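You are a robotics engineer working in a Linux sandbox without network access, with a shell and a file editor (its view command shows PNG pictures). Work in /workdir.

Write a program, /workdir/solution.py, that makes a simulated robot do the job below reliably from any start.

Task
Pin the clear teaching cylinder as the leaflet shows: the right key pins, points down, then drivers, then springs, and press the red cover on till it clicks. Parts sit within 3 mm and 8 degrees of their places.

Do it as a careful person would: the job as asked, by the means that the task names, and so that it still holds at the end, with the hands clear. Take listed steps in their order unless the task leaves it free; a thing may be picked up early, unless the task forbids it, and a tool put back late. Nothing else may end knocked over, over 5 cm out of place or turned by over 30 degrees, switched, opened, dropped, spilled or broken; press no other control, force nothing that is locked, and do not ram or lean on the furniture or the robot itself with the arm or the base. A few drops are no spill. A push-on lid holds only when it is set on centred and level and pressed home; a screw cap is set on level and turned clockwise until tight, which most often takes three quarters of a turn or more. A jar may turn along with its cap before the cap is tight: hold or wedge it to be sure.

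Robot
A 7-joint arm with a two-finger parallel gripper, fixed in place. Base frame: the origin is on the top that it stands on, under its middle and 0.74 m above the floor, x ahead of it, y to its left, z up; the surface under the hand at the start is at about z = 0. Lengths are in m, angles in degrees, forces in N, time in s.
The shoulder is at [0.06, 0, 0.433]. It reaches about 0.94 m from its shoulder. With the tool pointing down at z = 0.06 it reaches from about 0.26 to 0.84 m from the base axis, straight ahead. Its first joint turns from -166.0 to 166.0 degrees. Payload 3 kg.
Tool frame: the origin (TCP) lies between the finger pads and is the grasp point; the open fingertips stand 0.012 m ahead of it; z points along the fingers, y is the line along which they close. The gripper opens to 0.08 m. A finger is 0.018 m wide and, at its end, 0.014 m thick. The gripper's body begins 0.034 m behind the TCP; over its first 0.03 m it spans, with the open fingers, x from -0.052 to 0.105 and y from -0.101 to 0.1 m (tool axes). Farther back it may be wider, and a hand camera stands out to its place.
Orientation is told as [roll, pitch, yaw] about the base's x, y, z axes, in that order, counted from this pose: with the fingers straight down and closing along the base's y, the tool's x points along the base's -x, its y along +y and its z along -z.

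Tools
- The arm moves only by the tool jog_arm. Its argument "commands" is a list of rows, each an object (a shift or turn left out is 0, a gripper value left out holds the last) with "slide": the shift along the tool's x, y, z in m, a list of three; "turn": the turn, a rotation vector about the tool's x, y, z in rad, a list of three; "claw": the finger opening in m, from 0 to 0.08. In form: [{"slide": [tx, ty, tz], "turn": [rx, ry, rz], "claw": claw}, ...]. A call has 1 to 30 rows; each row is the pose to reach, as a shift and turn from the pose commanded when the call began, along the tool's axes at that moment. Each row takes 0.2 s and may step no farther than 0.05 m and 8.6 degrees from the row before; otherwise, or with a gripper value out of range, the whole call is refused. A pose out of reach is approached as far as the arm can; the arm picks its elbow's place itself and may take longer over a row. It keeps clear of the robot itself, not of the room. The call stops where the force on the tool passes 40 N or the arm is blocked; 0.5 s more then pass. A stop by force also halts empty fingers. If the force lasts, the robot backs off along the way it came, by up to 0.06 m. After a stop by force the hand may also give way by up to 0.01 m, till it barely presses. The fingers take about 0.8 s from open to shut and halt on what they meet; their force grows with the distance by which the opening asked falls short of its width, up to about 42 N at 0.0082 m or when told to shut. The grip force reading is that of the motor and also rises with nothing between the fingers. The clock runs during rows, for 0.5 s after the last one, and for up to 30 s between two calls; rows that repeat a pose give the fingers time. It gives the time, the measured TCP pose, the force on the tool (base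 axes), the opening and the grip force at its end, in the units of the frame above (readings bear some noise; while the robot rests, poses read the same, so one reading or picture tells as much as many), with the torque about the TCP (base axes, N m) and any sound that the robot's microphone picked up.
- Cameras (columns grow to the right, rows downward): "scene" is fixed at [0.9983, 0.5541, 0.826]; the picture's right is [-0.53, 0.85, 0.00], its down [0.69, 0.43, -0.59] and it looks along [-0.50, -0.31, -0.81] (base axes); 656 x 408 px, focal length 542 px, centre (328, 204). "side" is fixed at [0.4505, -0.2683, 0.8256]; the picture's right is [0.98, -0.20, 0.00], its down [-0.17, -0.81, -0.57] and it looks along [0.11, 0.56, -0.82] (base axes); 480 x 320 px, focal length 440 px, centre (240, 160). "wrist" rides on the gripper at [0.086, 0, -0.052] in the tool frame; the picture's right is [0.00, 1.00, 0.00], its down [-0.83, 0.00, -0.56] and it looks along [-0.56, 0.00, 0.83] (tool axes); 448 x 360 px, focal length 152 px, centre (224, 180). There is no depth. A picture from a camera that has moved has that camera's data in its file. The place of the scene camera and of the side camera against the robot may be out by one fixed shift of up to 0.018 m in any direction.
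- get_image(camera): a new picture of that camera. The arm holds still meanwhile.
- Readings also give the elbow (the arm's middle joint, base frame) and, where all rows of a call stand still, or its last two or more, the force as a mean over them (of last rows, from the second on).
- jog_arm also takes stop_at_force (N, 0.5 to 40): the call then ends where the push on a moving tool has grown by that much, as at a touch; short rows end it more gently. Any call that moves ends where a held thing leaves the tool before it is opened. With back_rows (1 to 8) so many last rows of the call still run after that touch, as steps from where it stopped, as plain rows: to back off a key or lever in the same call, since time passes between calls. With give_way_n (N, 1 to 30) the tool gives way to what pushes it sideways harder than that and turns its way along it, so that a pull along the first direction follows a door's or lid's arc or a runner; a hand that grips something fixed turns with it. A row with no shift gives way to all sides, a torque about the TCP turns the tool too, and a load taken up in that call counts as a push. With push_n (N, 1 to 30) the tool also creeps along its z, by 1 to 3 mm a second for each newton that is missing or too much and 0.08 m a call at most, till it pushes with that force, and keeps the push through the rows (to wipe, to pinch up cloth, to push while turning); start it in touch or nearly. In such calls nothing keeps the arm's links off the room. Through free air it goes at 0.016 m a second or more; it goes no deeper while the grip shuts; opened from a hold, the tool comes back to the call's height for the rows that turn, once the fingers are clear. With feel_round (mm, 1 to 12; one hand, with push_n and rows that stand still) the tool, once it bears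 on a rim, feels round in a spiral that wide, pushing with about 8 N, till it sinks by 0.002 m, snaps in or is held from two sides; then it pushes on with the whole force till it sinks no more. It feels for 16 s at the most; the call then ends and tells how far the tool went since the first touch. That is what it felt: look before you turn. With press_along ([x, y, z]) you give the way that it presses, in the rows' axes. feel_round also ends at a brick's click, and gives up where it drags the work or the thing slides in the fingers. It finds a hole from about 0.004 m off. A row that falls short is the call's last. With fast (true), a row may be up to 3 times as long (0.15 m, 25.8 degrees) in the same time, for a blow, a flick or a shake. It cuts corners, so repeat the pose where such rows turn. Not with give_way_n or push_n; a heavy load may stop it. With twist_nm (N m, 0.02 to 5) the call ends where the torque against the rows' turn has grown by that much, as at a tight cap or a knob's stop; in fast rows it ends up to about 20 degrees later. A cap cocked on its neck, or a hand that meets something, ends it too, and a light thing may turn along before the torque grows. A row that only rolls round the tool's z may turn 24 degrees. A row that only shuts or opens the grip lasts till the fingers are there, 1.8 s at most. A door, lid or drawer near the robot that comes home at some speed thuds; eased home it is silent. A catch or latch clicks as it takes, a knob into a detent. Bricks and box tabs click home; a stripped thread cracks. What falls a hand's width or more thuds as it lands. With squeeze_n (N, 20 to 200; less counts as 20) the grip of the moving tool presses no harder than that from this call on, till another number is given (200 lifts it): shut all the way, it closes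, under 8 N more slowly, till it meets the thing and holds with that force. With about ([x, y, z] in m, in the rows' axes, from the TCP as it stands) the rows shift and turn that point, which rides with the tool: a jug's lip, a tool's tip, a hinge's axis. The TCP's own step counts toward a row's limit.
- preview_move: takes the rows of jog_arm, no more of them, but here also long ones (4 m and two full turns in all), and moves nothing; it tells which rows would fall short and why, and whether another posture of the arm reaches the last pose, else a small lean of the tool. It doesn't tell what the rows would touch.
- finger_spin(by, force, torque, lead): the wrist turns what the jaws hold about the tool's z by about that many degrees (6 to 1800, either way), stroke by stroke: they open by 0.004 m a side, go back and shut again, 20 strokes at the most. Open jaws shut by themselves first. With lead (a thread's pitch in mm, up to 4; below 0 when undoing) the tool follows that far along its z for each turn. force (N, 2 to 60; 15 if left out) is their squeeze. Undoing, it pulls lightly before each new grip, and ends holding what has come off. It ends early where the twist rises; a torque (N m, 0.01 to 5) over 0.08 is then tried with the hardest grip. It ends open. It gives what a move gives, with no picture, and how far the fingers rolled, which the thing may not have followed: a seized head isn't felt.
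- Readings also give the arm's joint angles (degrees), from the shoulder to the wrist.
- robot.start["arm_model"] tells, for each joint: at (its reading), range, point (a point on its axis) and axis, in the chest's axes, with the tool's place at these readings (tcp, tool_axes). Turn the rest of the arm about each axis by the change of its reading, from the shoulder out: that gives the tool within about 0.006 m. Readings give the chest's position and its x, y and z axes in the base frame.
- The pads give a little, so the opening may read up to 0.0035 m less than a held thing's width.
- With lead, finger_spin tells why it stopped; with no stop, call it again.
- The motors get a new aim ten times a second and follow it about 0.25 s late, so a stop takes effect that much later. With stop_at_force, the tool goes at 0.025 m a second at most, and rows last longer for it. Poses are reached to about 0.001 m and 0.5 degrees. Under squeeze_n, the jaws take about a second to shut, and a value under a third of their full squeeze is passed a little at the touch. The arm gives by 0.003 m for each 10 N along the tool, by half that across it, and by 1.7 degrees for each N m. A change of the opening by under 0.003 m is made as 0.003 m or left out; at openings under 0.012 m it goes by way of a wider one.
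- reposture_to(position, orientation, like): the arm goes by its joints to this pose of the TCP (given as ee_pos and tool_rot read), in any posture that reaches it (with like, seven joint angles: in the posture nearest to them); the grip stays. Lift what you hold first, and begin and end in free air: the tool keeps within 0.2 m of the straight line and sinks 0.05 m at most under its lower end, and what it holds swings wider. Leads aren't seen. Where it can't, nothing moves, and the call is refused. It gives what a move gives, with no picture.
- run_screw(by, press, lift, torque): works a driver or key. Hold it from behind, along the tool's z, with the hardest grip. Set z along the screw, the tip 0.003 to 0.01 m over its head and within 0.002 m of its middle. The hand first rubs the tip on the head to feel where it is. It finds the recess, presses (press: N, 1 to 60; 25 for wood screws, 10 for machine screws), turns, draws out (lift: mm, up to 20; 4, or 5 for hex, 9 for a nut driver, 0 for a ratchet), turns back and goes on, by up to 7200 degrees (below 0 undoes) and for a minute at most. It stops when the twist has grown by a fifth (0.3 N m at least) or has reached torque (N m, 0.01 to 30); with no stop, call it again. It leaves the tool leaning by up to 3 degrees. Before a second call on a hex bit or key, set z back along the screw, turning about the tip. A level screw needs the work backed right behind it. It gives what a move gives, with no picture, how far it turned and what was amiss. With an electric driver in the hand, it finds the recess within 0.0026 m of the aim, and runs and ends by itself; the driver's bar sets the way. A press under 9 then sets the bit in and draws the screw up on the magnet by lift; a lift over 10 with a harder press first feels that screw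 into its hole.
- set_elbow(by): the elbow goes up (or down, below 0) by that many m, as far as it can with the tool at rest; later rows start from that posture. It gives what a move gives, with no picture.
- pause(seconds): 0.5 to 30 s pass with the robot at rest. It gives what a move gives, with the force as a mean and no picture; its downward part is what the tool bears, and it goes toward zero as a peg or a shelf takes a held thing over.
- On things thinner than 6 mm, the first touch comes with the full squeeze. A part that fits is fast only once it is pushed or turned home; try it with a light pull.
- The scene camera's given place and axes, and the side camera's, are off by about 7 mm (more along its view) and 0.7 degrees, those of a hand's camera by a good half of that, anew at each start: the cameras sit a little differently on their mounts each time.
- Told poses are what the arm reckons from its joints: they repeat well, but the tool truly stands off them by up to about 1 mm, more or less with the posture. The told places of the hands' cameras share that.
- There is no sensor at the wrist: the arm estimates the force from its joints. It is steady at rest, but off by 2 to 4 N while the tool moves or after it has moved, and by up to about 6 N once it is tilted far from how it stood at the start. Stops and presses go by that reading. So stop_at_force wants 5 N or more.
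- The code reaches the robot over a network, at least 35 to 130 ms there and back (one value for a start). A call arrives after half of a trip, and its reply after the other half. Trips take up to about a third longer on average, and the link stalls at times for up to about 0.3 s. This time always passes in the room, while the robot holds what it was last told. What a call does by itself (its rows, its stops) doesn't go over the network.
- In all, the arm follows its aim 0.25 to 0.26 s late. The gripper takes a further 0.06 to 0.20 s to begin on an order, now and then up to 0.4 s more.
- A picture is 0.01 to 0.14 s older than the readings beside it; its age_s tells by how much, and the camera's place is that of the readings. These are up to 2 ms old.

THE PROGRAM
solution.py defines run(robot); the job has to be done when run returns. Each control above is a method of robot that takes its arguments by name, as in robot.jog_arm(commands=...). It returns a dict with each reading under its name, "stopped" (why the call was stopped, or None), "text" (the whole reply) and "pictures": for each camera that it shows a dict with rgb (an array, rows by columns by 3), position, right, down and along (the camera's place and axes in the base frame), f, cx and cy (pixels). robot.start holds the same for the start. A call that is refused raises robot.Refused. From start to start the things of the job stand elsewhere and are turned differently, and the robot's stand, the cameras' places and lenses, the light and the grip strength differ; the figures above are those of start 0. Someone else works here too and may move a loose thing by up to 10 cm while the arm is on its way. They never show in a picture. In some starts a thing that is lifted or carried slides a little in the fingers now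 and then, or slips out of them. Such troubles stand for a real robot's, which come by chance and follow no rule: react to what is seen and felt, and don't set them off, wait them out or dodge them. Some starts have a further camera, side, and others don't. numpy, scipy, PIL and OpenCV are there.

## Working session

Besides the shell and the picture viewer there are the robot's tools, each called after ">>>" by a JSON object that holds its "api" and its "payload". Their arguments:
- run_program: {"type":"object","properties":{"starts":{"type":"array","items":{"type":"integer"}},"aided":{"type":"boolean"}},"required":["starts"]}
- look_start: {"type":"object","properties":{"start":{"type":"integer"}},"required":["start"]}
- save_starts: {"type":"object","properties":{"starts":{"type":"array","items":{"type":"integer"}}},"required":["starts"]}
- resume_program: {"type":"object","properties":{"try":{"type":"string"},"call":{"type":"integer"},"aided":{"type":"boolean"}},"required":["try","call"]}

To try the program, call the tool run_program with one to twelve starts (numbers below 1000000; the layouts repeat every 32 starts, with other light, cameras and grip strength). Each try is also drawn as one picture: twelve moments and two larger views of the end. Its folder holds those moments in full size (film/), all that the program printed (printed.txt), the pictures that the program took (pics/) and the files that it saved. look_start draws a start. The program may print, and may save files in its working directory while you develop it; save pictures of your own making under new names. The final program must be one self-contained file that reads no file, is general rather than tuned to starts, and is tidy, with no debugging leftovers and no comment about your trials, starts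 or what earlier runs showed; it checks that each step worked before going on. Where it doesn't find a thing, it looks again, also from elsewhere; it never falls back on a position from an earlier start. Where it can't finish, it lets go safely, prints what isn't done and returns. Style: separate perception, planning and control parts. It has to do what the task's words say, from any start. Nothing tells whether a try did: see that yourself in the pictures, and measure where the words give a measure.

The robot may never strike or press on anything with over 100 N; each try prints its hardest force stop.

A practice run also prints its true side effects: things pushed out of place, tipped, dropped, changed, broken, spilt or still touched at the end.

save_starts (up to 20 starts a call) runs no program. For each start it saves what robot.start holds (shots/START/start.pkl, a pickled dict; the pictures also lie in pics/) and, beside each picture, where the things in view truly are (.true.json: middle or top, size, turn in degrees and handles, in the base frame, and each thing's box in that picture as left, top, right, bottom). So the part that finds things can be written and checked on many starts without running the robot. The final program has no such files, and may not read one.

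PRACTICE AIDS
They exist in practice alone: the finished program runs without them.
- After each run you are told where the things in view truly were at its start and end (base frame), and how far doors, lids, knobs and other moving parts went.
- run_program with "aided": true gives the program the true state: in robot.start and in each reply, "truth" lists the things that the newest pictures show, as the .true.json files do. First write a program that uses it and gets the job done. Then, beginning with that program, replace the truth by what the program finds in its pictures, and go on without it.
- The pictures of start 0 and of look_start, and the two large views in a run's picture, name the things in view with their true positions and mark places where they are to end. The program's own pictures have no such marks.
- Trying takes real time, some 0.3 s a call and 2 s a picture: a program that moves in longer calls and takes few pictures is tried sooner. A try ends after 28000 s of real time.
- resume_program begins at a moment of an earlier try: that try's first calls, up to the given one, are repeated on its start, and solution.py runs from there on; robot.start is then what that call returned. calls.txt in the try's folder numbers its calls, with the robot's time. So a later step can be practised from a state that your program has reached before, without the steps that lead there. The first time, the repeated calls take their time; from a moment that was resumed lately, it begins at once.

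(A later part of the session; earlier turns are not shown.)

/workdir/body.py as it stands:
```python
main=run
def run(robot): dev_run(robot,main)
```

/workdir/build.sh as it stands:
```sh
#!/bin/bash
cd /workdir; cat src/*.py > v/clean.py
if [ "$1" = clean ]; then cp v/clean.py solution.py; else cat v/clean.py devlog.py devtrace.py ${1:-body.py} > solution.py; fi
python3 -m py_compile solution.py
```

```bash
cd /workdir; sed -n 1,110p src/n_plan.py | sed -n 55,110p >/dev/null; awk '/class Planner/{f=1} f{print; n++} n>108{exit}' src/n_plan.py; cat devlog.py devtrace.py
```

```text
class Planner:
    """Chooses poses and ways that the arm can reach without touching anything."""

    def __init__(self, kinematics, bench, without=None):
        self.kinematics, self.bench = kinematics, bench
        self.obstacles = obstacles_on(bench, without)

    def body_room(self, pose):
        return self.obstacles.clearance(pose.at(HAND_BODY))

    def finger_room(self, pose, gap):
        return self.obstacles.clearance(pose.at(finger_points(gap)))

    def has_room(self, joints):
        """Whether there is such a posture, with the forearm clear."""
        if joints is None:
            return False
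        centres, radii = self.kinematics.links(joints)
        return bool((self.obstacles.distances(centres) > radii).all())

    def reaches(self, pose, spare=0.1):
        return self.has_room(self.kinematics.solve(pose, spare))

    def twist(self, pose):
        """How far the arm twists on its way down to a pose; endless if it can't get there."""
        top = pose.at_height(max(TRAVEL_Z, pose.p[2]))
        plain = joints = self.kinematics.solve(top)
        for below in top.towards(pose, 0.02, 1.0):
            joints = self.kinematics.solve(below, start=joints) if self.has_room(joints) else None
        return np.linalg.norm((joints - plain)[::2]) if self.has_room(joints) else np.inf

    def is_free(self, pose):
        return self.body_room(pose) > 0.015 and self.finger_room(pose, 0.08) > 0.02 and self.reaches(pose)

    def in_sight(self, pose, part):
        """Whether nothing stands between the camera and a part, just before it is taken."""
        camera = pose.moved(APPROACH * UP).at(CAMERA_PLACE)
        ray = part.centre + np.linspace(0.15, 1, 12)[:, None] * (camera - part.centre)
        return self.obstacles.distances(ray).min() > 0.006

    def viewpoint(self, point, yaw, height):
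        """A free pose with the camera straight above a point, near a yaw and a height; or None."""
        choices = sorted(itertools.product((0, 0.03, 0.06, 0.10), np.radians(np.arange(-150, 181, 30))),
                         key=lambda choice: 15 * choice[0] + abs(choice[1]))
        poses = (self.kinematics.unwound(Pose(UP, yaw + swing).placing(CAMERA_PLACE, point).at_height(height + rise))
                 for rise, swing in choices)
        return next((pose for pose in poses if self.is_free(pose)), None)

    def lookouts(self, spread, twist):
        """Poses for a tour round the cylinder; the last two look back toward the arm's stand."""
        cylinder, bearing, sights = self.bench.cylinder, self.kinematics.bearing, []
        for angle in np.radians(np.arange(0, 360, 45)) + twist:
            point = cylinder.at([0.22 * spread * np.cos(angle), 0.13 * spread * np.sin(angle) - 0.045, 0])
            sights.append((point - 0.03 * heading(bearing(point) + twist), bearing(point) + twist))
        for side in (-1, 1):
            point = cylinder.at([0.2 * np.sign(cylinder.local(np.zeros(3))[0]), 0.06 * side - 0.05, 0])
            sights.append((point, bearing(point) + np.pi + 0.3 * side))
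        return filter(None, (self.viewpoint(point, yaw, 0.20) for point, yaw in sights))

    def drawbacks(self, option):
        """What adds to an option's cost, in turn: failed attempts, tight room, a hidden part, a twisted arm."""
        pose = option.pose
        failures = sum(map(pose.is_like, self.bench.failed_poses))
        yield 3.0 * failures if failures < 2 else np.inf
        way_up = pose.towards(pose.at_height(max(TRAVEL_Z, pose.p[2])), 0.03, 1.0)
        fingers = self.finger_room(pose, option.gap)
        yield 3 * max(0.0, 1 - fingers / 0.0028) ** 2 if fingers > 0.0008 else np.inf
        body = self.body_room(pose)
        if body > 0.002:
            body = min(body, *map(self.body_room, way_up))
        yield 4 * max(0.0, 1 - body / 0.018) ** 2 if body > 0.002 else np.inf
        yield 0.0 if all(self.finger_room(above, option.gap) > 0.0008 for above in way_up) else np.inf
        yield 0.0 if option.part is None or self.in_sight(pose, option.part) else 2.0
        twist = self.twist(pose)
        yield 4 * max(0.0, twist - 0.25) ** 2 if twist < 0.8 else np.inf

    def cheapest(self, options, count=1):
        """The best of the options that are in reach from above."""
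        rated = []
        for option in sorted(options, key=lambda o: o.cost):
            limit = rated[-1].cost if len(rated) == count else np.inf
            if option.cost >= limit:
                break
            for cost in itertools.accumulate(self.drawbacks(option), initial=option.cost):
                if cost >= limit:
                    break
            else:
                rated = sorted(rated + [replace(option, cost=cost)], key=lambda o: o.cost)[:count]
        return rated

    def option(self, pose, gap, cost, part=None):
        """A pose as an option, dearer where the last joint is far from the middle of its range."""
        pose = self.kinematics.unwound(pose)
        wound = (self.kinematics.bearing(pose.p) - pose.yaw + 0.5) / np.pi
        return Option(pose, gap, cost + 0.2 * wound ** 2, part)

    def best(self, options):
        return next(iter(self.cheapest(options)), None)

    def standing_grasps(self, part):
        """Ways to take an upright part by its upper end."""
        lowest = max(part.head[2] - 0.014, part.foot[2] + 0.0095)
        options = []
        for yaw, pitch, gap, rise in itertools.product(
                np.radians(np.arange(0, 360, 7.5)), np.radians([0, -7, 7, -15, 15, -25, 25, 35, 45, 52]),
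                (0.028, 0.021), (0.0, 0.004)):
            pose = Pose(part.centre, yaw, pitch).placing([0, 0, 0.004], part.centre)
            options.append(self.option(pose.at_height(lowest + rise + tips_below(pitch)), gap,
                                       2.5 * abs(pitch) + 100 * (0.028 - gap) + 100 * rise, part))


# ---- dev only ----
import pickle,re
LOG=[]
class Spy:
    def __init__(s,r):
        s._r=r; s.start=r.start; s.Refused=r.Refused; s.last=r.start; s.truth=r.start.get('truth'); s.tag=''; s.n=0
        s.f=open('spy.txt','w'); s.hard=''
    def __getattr__(s,n):
        f=getattr(s._r,n)
        def call(**kw):
            s.n+=1
            r=f(**kw)
            if r.get('truth') is not None: s.truth=r['truth']
            if n=='get_image':
                p=dict(r['pictures'][kw['camera']]); p.update(cam=kw['camera'],truth=r.get('truth'),tag=s.tag,call=s.n,**{k:s.last.get(k) for k in('ee_pos','tool_rot','finger_gap','time','joint angles')})
                LOG.append(p); print(s.n,'img',len(LOG)-1,s.tag,file=s.f,flush=True)
            elif 'ee_pos' in r:
                s.last=r
                x=[l for l in r['text'].split('\n') if not re.match('time|ee_pos|tool_rot|force|ft_t|finger_gap|gripper_f|joint|elbow|chest|mean f|hardest|stops so',l)]
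                h=' '.join(l for l in r['text'].split('\n') if re.match('hardest|stops so',l))
                if h!=s.hard: x.append('HARD '+h); s.hard=h
                print(s.n,n[:3],s.tag,r['time'],r['ee_pos'],r['tool_rot'],r['force'],r['finger_gap'],r['joint angles'],{k:v for k,v in kw.items() if k not in('commands','press_along')} or '',*[l[:90] for l in x],file=s.f,flush=True)
            return r
        return call
def save_log(extra=None):
    for p in LOG:
        if not isinstance(p['rgb'],bytes): p['rgb']=cv2.imencode('.png',p['rgb'])[1].tobytes()
    pickle.dump((LOG,extra),open('log.pkl','wb'))


import functools,traceback
OUT=open('out.txt','w');EX={}
def fmt(x):
    if isinstance(x,Part): return '%s%s(%s %.2f)'%(x.kind,'' if x.stands else '_%.0f'%np.degrees(np.arctan2(x.axis[1],x.axis[0]))+('' if x.lies else '^%.0f'%np.degrees(np.arcsin(x.axis[2])))+'?'*int(x.is_doubtful),' '.join('%.1f'%v for v in x.centre*1e3),x.score)
    if isinstance(x,Option): return ('pinch' if x.is_pinch else 'opt')+'[%s %s g%.0f]'%(fmt(x.part),fmt(x.pose),x.gap*1e3)
    if isinstance(x,Pose): return 'P(%s|%.0f %.0f %.0f)'%(' '.join('%.1f'%v for v in x.p*1e3),*np.degrees([x.yaw,x.pitch,x.roll]))
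    if isinstance(x,Flat): return 'F(%.1f %.1f %.1f)'%(x.x*1e3,x.y*1e3,np.degrees(x.yaw))
    if isinstance(x,Solid): return 'S(%s|%s)'%(' '.join('%.1f'%v for v in x.centre*1e3),' '.join('%.1f'%v for v in Rotation.from_matrix(x.axes).as_euler('xyz',degrees=True)))
    if isinstance(x,(list,tuple)): return '['+' '.join(map(fmt,x))+']' if len(x)<4 and not any(isinstance(y,dict) for y in x) else '[%d]'%len(x)
    if isinstance(x,(View,Bench)): return ''
    if isinstance(x,float): return '%.4f'%x
    return str(x)[:60]
def say(*a): print(*a,file=OUT,flush=True)
DEPTH=[];QUIET=('release',)
def trace(cls,name,spy,quiet=False):
    f=getattr(cls,name)
    @functools.wraps(f)
    def g(self,*a,**k):
        DEPTH.append(name);spy.tag='/'.join(DEPTH);n=spy.n
        try: r=f(self,*a,**k)
        finally: DEPTH.pop();spy.tag='/'.join(DEPTH)
        if not(quiet and (r or name in QUIET or DEPTH[-1:]==['lower'])): say(' '*len(DEPTH)+name,'#%d-%d'%(n,spy.n),*map(fmt,a[:0 if name in('bear_down','see_held_cover') else 9]),'->',fmt(r),*EXTRA.get(name,lambda *_:())(self,spy,a,r))
        return r
    setattr(cls,name,g)
def near_truth(spy,p):
    T=spy.truth or []
    if not T: return None
    return min(T,key=lambda t:np.linalg.norm(np.array(t['centre'])-p))
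def x_app(j,spy,a,r):
    t=r and near_truth(spy,r.part.centre)
    return ('err',((r.part.centre-t['centre'])@r.pose.axes*1e3).round(1),t['name'][:6]) if t else ()
def x_sur(j,spy,a,r):
    b=j.bench;f=lambda p:p and (f(p.flat) if isinstance(p,Solid) else (p.x,p.y,p.yaw))
    EX.update(mount=j.arm.mount,cyl=f(b.cylinder),leaflet=f(b.leaflet),trays=[f(t) for t in b.trays],strips=[f(t) for t in b.strips]);EX.setdefault('cover',f(b.cover))
    return [fmt(b.cylinder),fmt(b.cover),len(b.trays),len(b.strips),*map(fmt,b.parts)]
def x_cyl(j,spy,a,r):
    T=[t for t in spy.truth or [] if t['centre'][2]>.135 and j.arm.gap<.016]
    return [fmt(j.bench.cylinder),*['inhand %s tilt %s'%((j.arm.pose.local(t['centre'])*1e3).round(1),t['tilt']) for t in T]]
def x_arm(arm,spy,a,r): return [fmt(arm.pose),arm.reading['force'],re.sub('stopped in row .*?: |the force on the tool changed.*|; the comm.*','',str(arm.reading['stopped']))[:70]]
def tcover(spy):
    T=[t for t in spy.truth or [] if 'cover' in t['name']]
    return ['true %s yaw %s tilt %s z %s'%(t['centre'],t['yaw'],t['tilt'],t['foot_top_z']) for t in T]
def x_cov(j,spy,a,r): return [fmt(j.bench.cover)]+tcover(spy)
def x_held(j,spy,a,r):
    s=j.arm.pose.carrying(r);c=j.bench.cylinder
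    return ['same'*(r is a[0]),'on cyl',fmt(Solid(c.local(s.centre),c.axes.T@s.axes)),fmt(s)]+tcover(spy)
EXTRA=dict(approach_cover=x_cov,find_cover=x_cov,drag_cover=x_cov,see_held_cover=x_held,centre_on=x_arm,bear_down=x_arm,approach=x_app,survey=x_sur,check_cylinder=x_cyl,feel_round=x_arm,lower=x_arm,move=x_arm)
def setup(robot):
    spy=Spy(robot)
    for n,f in list(vars(Job).items()):
        if callable(f) and n not in('__init__','planner','holds','work','candidates','wanted','is_ready'): trace(Job,n,spy,n in('travel','rise','choose','lift','release','hover'))
    trace(Arm,'bear_down',spy);trace(Arm,'lower',spy,True);trace(Arm,'move',spy,True)
    return spy
def dev_run(robot,main):
    spy=setup(robot)
    try: main(spy)
    except Exception: say(traceback.format_exc());print(traceback.format_exc()[-600:])
    finally: save_log(EX)
```

```bash
cd /workdir; cat runs/048_start24/printed.txt; sed -n 200,300p runs/048_start24/calls.txt | awk '{printf "%s:%s:%s  ", $1,$2,substr($4,1,3)}'; echo; wc -l runs/048_start24/calls.txt; ls runs/048_start24/pics | grep png | tr '\n' ' '
```

```text
Stopped: no driver could be put into chamber 5. Not done: driver in chamber 5, spring in chamber 1, spring in chamber 2, spring in chamber 3, spring in chamber 4, spring in chamber 5, the cover.
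200:322.7:jog  201:324.2:jog  202:325.1:jog  203:325.1:get  204:329.0:jog  205:330.0:rep  206:331.2:jog  207:332.1:jog  208:332.2:get  209:333.1:jog  210:334.5:jog  211:335.8:jog  212:335.9:get  213:338.9:jog  214:340.5:jog  215:342.4:jog  216:345.4:jog  217:345.5:get  218:348.1:jog  219:350.8:jog  220:352.1:jog  221:353.1:jog  222:353.1:get  223:365.4:jog  224:369.0:jog  225:370.2:rep  226:371.2:jog  227:371.2:get  228:373.3:jog  229:373.4:get  230:375.3:jog  231:375.4:get  232:378.1:jog  233:379.4:rep  234:379.5:get  235:380.7:rep  236:382.7:jog  237:382.7:get  238:384.8:jog  239:384.9:get  240:387.6:jog  241:388.7:rep  242:388.8:get  243:392.0:jog  244:392.0:get  245:395.5:jog  246:397.7:jog  247:397.7:get  248:428.7:jog  249:431.4:jog  250:431.4:get  251:432.8:jog  252:432.8:get  253:434.0:jog  254:434.0:get  255:435.4:jog  256:436.5:rep  257:436.5:get  258:438.1:jog  259:438.1:get  260:439.5:jog  261:439.5:get  262:440.7:jog  263:440.7:get  264:442.1:jog  265:442.1:get  266:445.6:jog  267:447.7:jog  268:448.7:rep  269:448.7:get  270:452.2:jog  271:454.4:jog  272:455.5:rep  273:455.5:get  274:486.5:jog  275:489.9:jog  276:489.9:get  277:491.6:jog  278:492.7:rep  279:492.8:get  280:494.3:jog  281:494.4:get  282:496.3:jog  283:496.3:get  284:499.0:jog  285:500.2:rep  286:500.3:get  287:501.8:jog  288:501.9:get  289:504.0:jog  290:504.0:get  291:507.6:jog  292:509.3:rep  293:510.4:jog  294:512.0:rep  295:512.1:get  296:515.6:jog  297:516.5:rep  298:518.7:jog  299:518.7:get  300:549.7:jog  
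481 runs/048_start24/calls.txt
000_scene.png 000_side.png 000_wrist.png 004_wrist.png 007_wrist.png 011_wrist.png 015_wrist.png 018_wrist.png 023_wrist.png 026_wrist.png 028_wrist.png 031_wrist.png 036_wrist.png 040_wrist.png 042_wrist.png 044_wrist.png 048_wrist.png 053_wrist.png 058_wrist.png 062_wrist.png 068_wrist.png 076_wrist.png 079_wrist.png 082_wrist.png 089_wrist.png 095_wrist.png 099_wrist.png 104_wrist.png 111_wrist.png 118_wrist.png 120_wrist.png 123_wrist.png 128_wrist.png 132_wrist.png 135_wrist.png 139_wrist.png 144_wrist.png 151_wrist.png 156_wrist.png 160_wrist.png 167_wrist.png 173_wrist.png 177_wrist.png 181_wrist.png 187_wrist.png 193_wrist.png 196_wrist.png 200_wrist.png 207_wrist.png 212_wrist.png 218_wrist.png 223_wrist.png 229_wrist.png 234_wrist.png 240_wrist.png 244_wrist.png 249_wrist.png 255_wrist.png 261_wrist.png 263_wrist.png 265_wrist.png 268_wrist.png 271_wrist.png 273_wrist.png 276_wrist.png 279_wrist.png 282_wrist.png 286_wrist.png 288_wrist.png 290_wrist.png 293_wrist.png 295_wrist.png 297_wrist.png 299_wrist.png 301_wrist.png 305_wrist.png 310_wrist.png 314_wrist.png 317_wrist.png 319_wrist.png 321_wrist.png 324_wrist.png 326_wrist.png 328_wrist.png 333_wrist.png 338_wrist.png 344_wrist.png 346_wrist.png 348_wrist.png 350_wrist.png 352_wrist.png 354_wrist.png 356_wrist.png 358_wrist.png 360_wrist.png 364_wrist.png 371_wrist.png 373_wrist.png 376_wrist.png 379_wrist.png 381_wrist.png 383_wrist.png 386_wrist.png 388_wrist.png 392_wrist.png 395_wrist.png 398_wrist.png 400_wrist.png 403_wrist.png 405_wrist.png 407_wrist.png 409_wrist.png 411_wrist.png 415_wrist.png 419_wrist.png 424_wrist.png 426_wrist.png 428_wrist.png 430_wrist.png 432_wrist.png 434_wrist.png 436_wrist.png 441_wrist.png 445_wrist.png 450_wrist.png 452_wrist.png 454_wrist.png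 456_wrist.png 458_wrist.png 461_wrist.png 463_wrist.png 465_wrist.png 468_wrist.png 472_wrist.png 479_wrist.png 481_wrist.png 484_wrist.png 487_wrist.png 489_wrist.png 491_wrist.png 494_wrist.png 496_wrist.png 499_wrist.png 503_wrist.png 505_wrist.png 507_wrist.png 510_wrist.png 512_wrist.png 514_wrist.png 516_wrist.png 518_wrist.png 522_wrist.png 526_wrist.png 
```

```bash
cd /workdir; ./build.sh body.py; cat body_u.py | head -30
```

```text
def main(robot):
    robot.start['pictures']['scene']=robot.get_image(camera='scene')['pictures']['scene']
    job=Job(robot);job.steps=[]
    job.prepare()
    if DROP:
        for i in range(4):
            c=job.bench.cover;P=job.planner(c);g=P.cover_grasp(c);d=P.cover_drag(c,g)
            if d and i<2: job.drag_cover(*d);job.let_go();continue
            h=job.take_cover(g)
            if h: break
            job.let_go()
        seat=job.planner().over_top(h,job.arm.pose)
        p=seat.moved(job.bench.cylinder.axes@DROP[:3]).at_height(TRAVEL_Z);p.yaw+=np.radians(DROP[3]);p=p.at_height(.075) if LOW else p
        job.travel(p);job.arm.grip(.045);job.rise();job.taken_from=None;job.load=SMALL_LOAD;job.bench.cover=None;say('NOW')
    job.put_cover_on();job.stand_clear();print('done')
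def run(robot): dev_run(robot,main)
DROP=None
LOW=False
```

>>> {"api": "run_program", "payload": {"starts": [24], "aided": true}}

```text
start 24: the program ran to its end; ended at 946 s after 465 calls; force stops 1, the hardest at 40 N; side effects: none; picture: runs/049_start24/film.png
truly, at the start (base frame, m): green key pin middle [0.268, 0.531, 0.018], turned 88.0 degrees; brass driver pin middle [0.291, 0.274, 0.015], turned 109.0 degrees; pin spring middle [0.271, 0.683, 0.012], turned -135.0 degrees; red key pin middle [0.265, 0.443, 0.015], turned 88.0 degrees; brass driver pin middle [0.251, 0.261, 0.015], turned 109.0 degrees; pin spring middle [0.263, 0.603, 0.016], turned 81.0 degrees; purple key pin middle [0.386, 0.553, 0.017], turned 2.0 degrees; brass driver pin middle [0.212, 0.247, 0.015], turned 109.0 degrees; pin spring middle [0.222, 0.609, 0.016], turned 81.0 degrees; yellow key pin middle [0.267, 0.487, 0.017], turned 88.0 degrees; brass driver pin middle [0.172, 0.234, 0.015], turned 109.0 degrees; pin spring middle [0.18, 0.615, 0.016], turned 81.0 degrees; blue key pin middle [0.385, 0.399, 0.016], turned -127.0 degrees; brass driver pin middle [0.132, 0.22, 0.015], turned 109.0 degrees; pin spring middle [0.066, 0.483, 0.012], turned 72.0 degrees; red spring cover middle [0.093, 0.701, 0.008], turned 177.0 degrees
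truly, at the end (base frame, m): green key pin middle [0.166, 0.423, 0.067], turned 86.0 degrees; brass driver pin middle [0.165, 0.486, 0.092], turned 34.0 degrees; pin spring middle [0.271, 0.683, 0.012], turned -135.0 degrees; red key pin middle [0.165, 0.444, 0.07], turned 105.0 degrees; brass driver pin middle [0.165, 0.444, 0.092], turned -147.0 degrees; pin spring middle [0.263, 0.603, 0.016], turned 81.0 degrees; purple key pin middle [0.165, 0.465, 0.064], turned 93.0 degrees; brass driver pin middle [0.166, 0.423, 0.092], turned 33.0 degrees; pin spring middle [0.222, 0.609, 0.016], turned 81.0 degrees; yellow key pin middle [0.165, 0.486, 0.069], turned 82.0 degrees; brass driver pin middle [0.165, 0.465, 0.092], turned -164.0 degrees; pin spring middle [0.18, 0.615, 0.016], turned 81.0 degrees; blue key pin middle [0.166, 0.507, 0.066], turned -34.0 degrees; brass driver pin middle [0.132, 0.22, 0.015], turned 109.0 degrees; pin spring middle [0.066, 0.483, 0.012], turned 72.0 degrees; red spring cover middle [0.093, 0.701, 0.008], turned 177.0 degrees
Stopped: no driver could be put into chamber 5. Not done: driver in chamber 5, spring in chamber 1, spring in chamber 2, spring in chamber 3, spring in chamber 4, spring in chamber 5, the cover.
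```

```bash
cd /workdir; grep -n "" runs/049_start24/out.txt | cut -c1-420 | sed -n '1,200p' | grep -v "check_cyl\|is_in\|^.*take #\|fetch" | head -70; grep HARD runs/049_start24/spy.txt | cut -c1-400
```

```text
1:  circle_cylinder #1-13 F(170.5 461.1 90.0) [] -> [4]
2: find_cylinder #0-13 -> [4]
3: tour #13-40 -> [10]
4: survey #40-40 [14] -> None F(164.5 465.6 90.1) S(92.2 702.6 8.5|0.0 -0.1 -2.9) 1 2 blue(385.0 399.4 15.5 0.70) green(268.7 532.3 18.0 0.50) red(264.6 444.4 15.0 0.55) purple(385.2 553.8 17.0 0.64) orange(262.3 400.5 13.5 0.49) driver(171.7 234.1 15.0 0.46) driver(251.3 261.2 15.0 0.48) yellow(266.3 488.8 16.5 0.39) driver(211.5 247.7 15.0 0.50) driver(131.8 220.8 15.0 0.47) green_-31^37(-167.6 930.6 18.8 0.29) pin
5:prepare #0-40 -> None
6:  approach #40-48 opt[green(268.7 532.3 18.0 0.50) P(268.7 532.3 30.0|180 0 0) g28] green(268.7 532.3 18.0 0.50) -> opt[green(267.7 532.0 18.0 0.56) P(267.7 532.0 30.0|180 0 0) g28] err [-0.3 -1.  -0. ] green 
10:  lower #54-55 P(165.5 423.6 141.5|180 -0 0) -> False P(166.0 423.5 150.9|180 -0 0) [-0.8, -0.6, 2.4] 
11:  bear_down #55-56 -> False P(165.1 423.6 140.7|180 -0 0) [-0.7, -0.2, 1.2] the force on the tool passed its limit at 40 N (the readings are from 
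12: insert #51-58 green_180^-90(-0.2 0.0 12.3 0.56) 0 -> True
15:fill #40-59 green 0 -> None
16:  approach #59-66 opt[red(264.6 444.4 15.0 0.55) P(265.1 444.3 26.5|165 -7 0) g28] red(264.6 444.4 15.0 0.55) -> opt[red(263.1 443.8 15.0 0.59) P(263.6 443.7 26.5|165 -7 0) g28] err [-2.  -0.3  0.2] red ke
20:  lower #72-73 P(165.8 444.3 142.5|180 -7 0) -> False P(165.1 444.8 146.7|180 -7 0) [-0.2, -1.5, 2.1] 
21:  bear_down #73-74 -> False P(164.6 444.3 141.4|180 -7 -0) [-1.1, -1.3, 2.3] it sank and bears again, or is held from two sides
22: insert #69-76 red_-180^-83(0.7 0.0 11.3 0.59) 1 -> True
25:fill #59-77 red 1 -> None
26:  approach #77-85 opt[purple(385.2 553.8 17.0 0.64) P(385.2 553.8 32.0|90 0 0) g28] purple(385.2 553.8 17.0 0.64) -> opt[purple(385.0 553.7 17.0 0.64) P(385.0 553.7 32.0|90 0 0) g28] err [-0.7  1.   0. ] purple
30: insert #88-95 purple_0^-90(0.9 -0.0 15.4 0.64) 2 -> True
33:fill #77-96 purple 2 -> None
34:  approach #96-101 opt[yellow(266.3 488.8 16.5 0.39) P(266.3 488.8 27.0|180 0 0) g28] yellow(266.3 488.8 16.5 0.39) -> opt[yellow(263.9 487.5 16.5 0.61) P(263.9 487.5 27.0|180 0 0) g28] err [-3.1 -0.5  0.5] yellow
38:  lower #107-108 P(165.2 486.2 141.5|180 -0 0) -> False P(165.2 486.7 148.6|180 -0 0) [0.0, 0.6, 2.4] 
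39:  bear_down #108-109 -> False P(163.1 486.0 140.5|180 -0 -0) [-1.6, -2.6, 9.3] it sank and bears again, or is held from two sides
40: insert #104-111 yellow_-180^-90(-0.2 0.0 10.1 0.61) 3 -> True
43:fill #96-112 yellow 3 -> None
44:  approach #112-120 opt[blue(385.0 399.4 15.5 0.70) P(385.0 399.4 29.0|83 0 0) g28] blue(385.0 399.4 15.5 0.70) -> opt[blue(384.2 399.4 15.5 0.74) P(384.2 399.4 29.0|83 0 0) g28] err [-0.3  0.8  0.5] blue k
48: insert #123-130 blue_0^-90(-0.0 -0.0 13.3 0.74) 4 -> True
51:fill #112-131 blue 4 -> None
52:  approach #131-139 opt[driver(211.5 247.7 15.0 0.50) P(211.7 248.2 26.5|75 7 0) g28] driver(211.5 247.7 15.0 0.50) -> opt[driver(211.4 247.8 15.0 0.52) P(211.5 248.3 26.5|75 7 0) g28] err [-0.6  0.8 -0.1] brass 
56: insert #142-148 driver_0^-83(-0.6 0.0 11.5 0.52) 0 -> True
59:fill #131-149 driver 0 -> None
60:  approach #149-156 opt[driver(251.3 261.2 15.0 0.48) P(251.3 261.2 25.5|83 0 0) g28] driver(251.3 261.2 15.0 0.48) -> opt[driver(251.1 261.3 15.0 0.48) P(251.1 261.3 25.5|83 0 0) g28] err [-0.4 -0.1  0. ] brass 
64: insert #159-166 driver_-0^-90(0.9 -0.0 10.2 0.48) 1 -> True
67:fill #149-167 driver 1 -> None
68:  approach #167-175 opt[driver(171.7 234.1 15.0 0.46) P(171.7 235.8 28.2|90 25 0) g28] driver(171.7 234.1 15.0 0.46) -> opt[driver(171.6 234.2 15.0 0.51) P(171.6 235.9 28.2|90 25 0) g28] err [-0.2  0.4 -0.1] brass 
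72: insert #178-184 driver_0^-65(-3.4 0.0 13.2 0.51) 2 -> True
75:fill #167-185 driver 2 -> None
76:  approach #185-194 opt[driver(291.0 274.8 15.0 0.38) P(291.0 274.8 25.5|75 0 0) g28] driver(291.0 274.8 15.0 0.38) -> opt[driver(291.1 275.0 15.0 0.38) P(291.1 275.0 25.5|75 0 0) g28] err [-1.   0.2  0. ] brass 
80: insert #197-203 driver_0^-90(0.4 0.0 10.8 0.38) 3 -> True
83:fill #185-204 driver 3 -> None
84:  choose #204-204 driver 4 -> None
86: let_go #204-205 -> None
87: tour #205-229 -> [9]
88: survey #229-229 [9] -> None F(164.6 465.9 90.2) S(92.2 701.2 8.6|0.0 -0.1 177.3) 1 2 orange(263.3 401.1 13.5 0.53) driver(131.8 220.7 15.0 0.47) pink(317.8 509.4 22.5 0.44) spring(270.1 683.6 12.0 0.60) spring(65.4 483.3 12.0 0.59) spring(263.0 603.7 16.0 0.57) spring(221.7 609.7 16.0 0.55) spring(179.4 615.7 16.0 0.53)
89:  choose #229-229 driver 4 -> None
91: let_go #229-230 -> None
92: tour #230-255 -> [10]
93: survey #255-255 [10] -> None F(164.6 465.9 90.2) S(91.6 701.9 8.3|-0.3 0.2 -2.7) 1 2 orange(263.4 401.0 13.5 0.49) driver(131.8 220.5 15.0 0.47) pink(318.5 507.1 22.5 0.23) spring(269.3 684.2 12.0 0.62) spring(261.7 603.1 16.0 0.60) spring(65.1 483.7 12.0 0.58) spring(219.9 609.8 16.0 0.58) spring(179.4 616.0 16.0 0.56)
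94:  choose #255-255 driver 4 -> None
96: let_go #255-256 -> None
97: tour #256-281 -> [10]
98: survey #281-281 [10] -> None F(164.6 465.9 90.2) S(92.5 701.3 8.4|-0.0 0.0 -2.8) 1 2 orange(262.8 402.3 13.5 0.52) driver(131.5 221.1 15.0 0.43) pink(317.1 508.0 22.5 0.30) spring(179.5 615.4 16.0 0.65) spring(64.3 483.0 12.0 0.61) spring(262.1 603.4 16.0 0.60) spring(221.1 609.7 16.0 0.59) spring(270.1 683.1 12.0 0.56)
99:  choose #281-281 driver 4 -> None
101: let_go #281-282 -> None
102: tour #282-308 -> [10]
103: survey #308-308 [10] -> None F(164.6 465.9 90.2) S(90.9 701.9 7.3|0.3 0.1 -2.7) 1 2 orange(264.1 402.2 13.5 0.55) driver(132.0 220.7 15.0 0.42) pink(318.1 508.8 22.5 0.32) green_-33^37(-165.5 929.8 18.8 0.29) spring(65.4 482.6 12.0 0.61) spring(269.1 683.5 12.0 0.61) spring(179.5 616.0 16.0 0.57) spring(262.5 602.6 16.0 0.57) spring(220.1 609.2 16.0 0.56)
104:  choose #308-308 driver 4 -> None
106: let_go #308-309 -> None
107: tour #309-334 -> [9]
108: survey #334-334 [9] -> None F(164.6 465.9 90.2) S(92.3 700.9 8.9|0.1 0.0 177.3) 1 2 orange(263.3 400.6 13.5 0.53) driver(132.2 220.7 15.0 0.47) pink(317.9 508.8 22.5 0.43) spring(269.7 683.0 12.0 0.61) spring(65.3 483.4 12.0 0.59) spring(262.0 603.6 16.0 0.56) spring(178.4 615.4 16.0 0.53) spring(220.1 609.7 16.0 0.53)
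109:  choose #334-334 driver 4 -> None
111: let_go #334-335 -> None
112: tour #335-360 -> [10]
113: survey #360-360 [10] -> None F(164.6 465.9 90.2) S(91.8 702.1 8.1|-0.4 0.2 -2.7) 1 2 orange(263.3 400.3 13.5 0.45) driver(131.8 220.7 15.0 0.47) pink(318.8 507.2 22.5 0.23) spring(269.4 684.0 12.0 0.61) spring(65.1 483.6 12.0 0.60) spring(261.4 603.0 16.0 0.58) spring(220.0 610.0 16.0 0.56) spring(179.9 616.7 16.0 0.53)
114:  choose #360-360 driver 4 -> None
116: let_go #360-361 -> None
117: tour #361-386 -> [10]
118: survey #386-386 [10] -> None F(164.6 465.9 90.2) S(91.2 701.3 8.6|-0.1 0.2 -2.7) 1 2 orange(262.4 401.8 13.5 0.52) driver(131.8 220.8 15.0 0.44) pink(317.3 507.7 22.5 0.26) spring(178.7 615.3 16.0 0.65) spring(262.0 603.6 16.0 0.61) spring(220.1 609.2 16.0 0.60) spring(269.5 683.6 12.0 0.58) spring(64.7 483.7 12.0 0.57) spring(135.6 620.3 16.0 0.48)
119:  choose #386-386 driver 4 -> None
121: let_go #386-387 -> None
122: tour #387-411 -> [10]
123: survey #411-411 [10] -> None F(164.6 465.9 90.2) S(91.4 701.8 7.9|0.2 -0.1 -2.8) 1 2 orange(263.9 402.6 13.5 0.54) driver(132.6 220.9 15.0 0.40) green_-31^37(-167.5 930.3 18.8 0.32) pink(318.3 509.1 22.5 0.35) spring(269.3 683.8 12.0 0.61) spring(65.3 483.0 12.0 0.60) spring(262.3 602.8 16.0 0.59) spring(220.3 610.0 16.0 0.57) spring(179.4 615.6 16.0 0.56)
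56 jog fill/insert/bear_down 115.6 [0.1651, 0.4236, 0.1407] [0.4, -0.3, -179.5] [-0.7, -0.2, 1.2] 0.0134 [71.8, 19.5, 3.3, 147.5, -3.9, 13.6, -101.7] {'push_n': 6, 'feel_round': 4} the tool went since the first touch: [-0.0002, -0.0001, -0.0099] stopped in row 3: the force on the tool passed its limit at 40 N (the readings are from af HARD stops so far: 1, the hardest at 40 N
```

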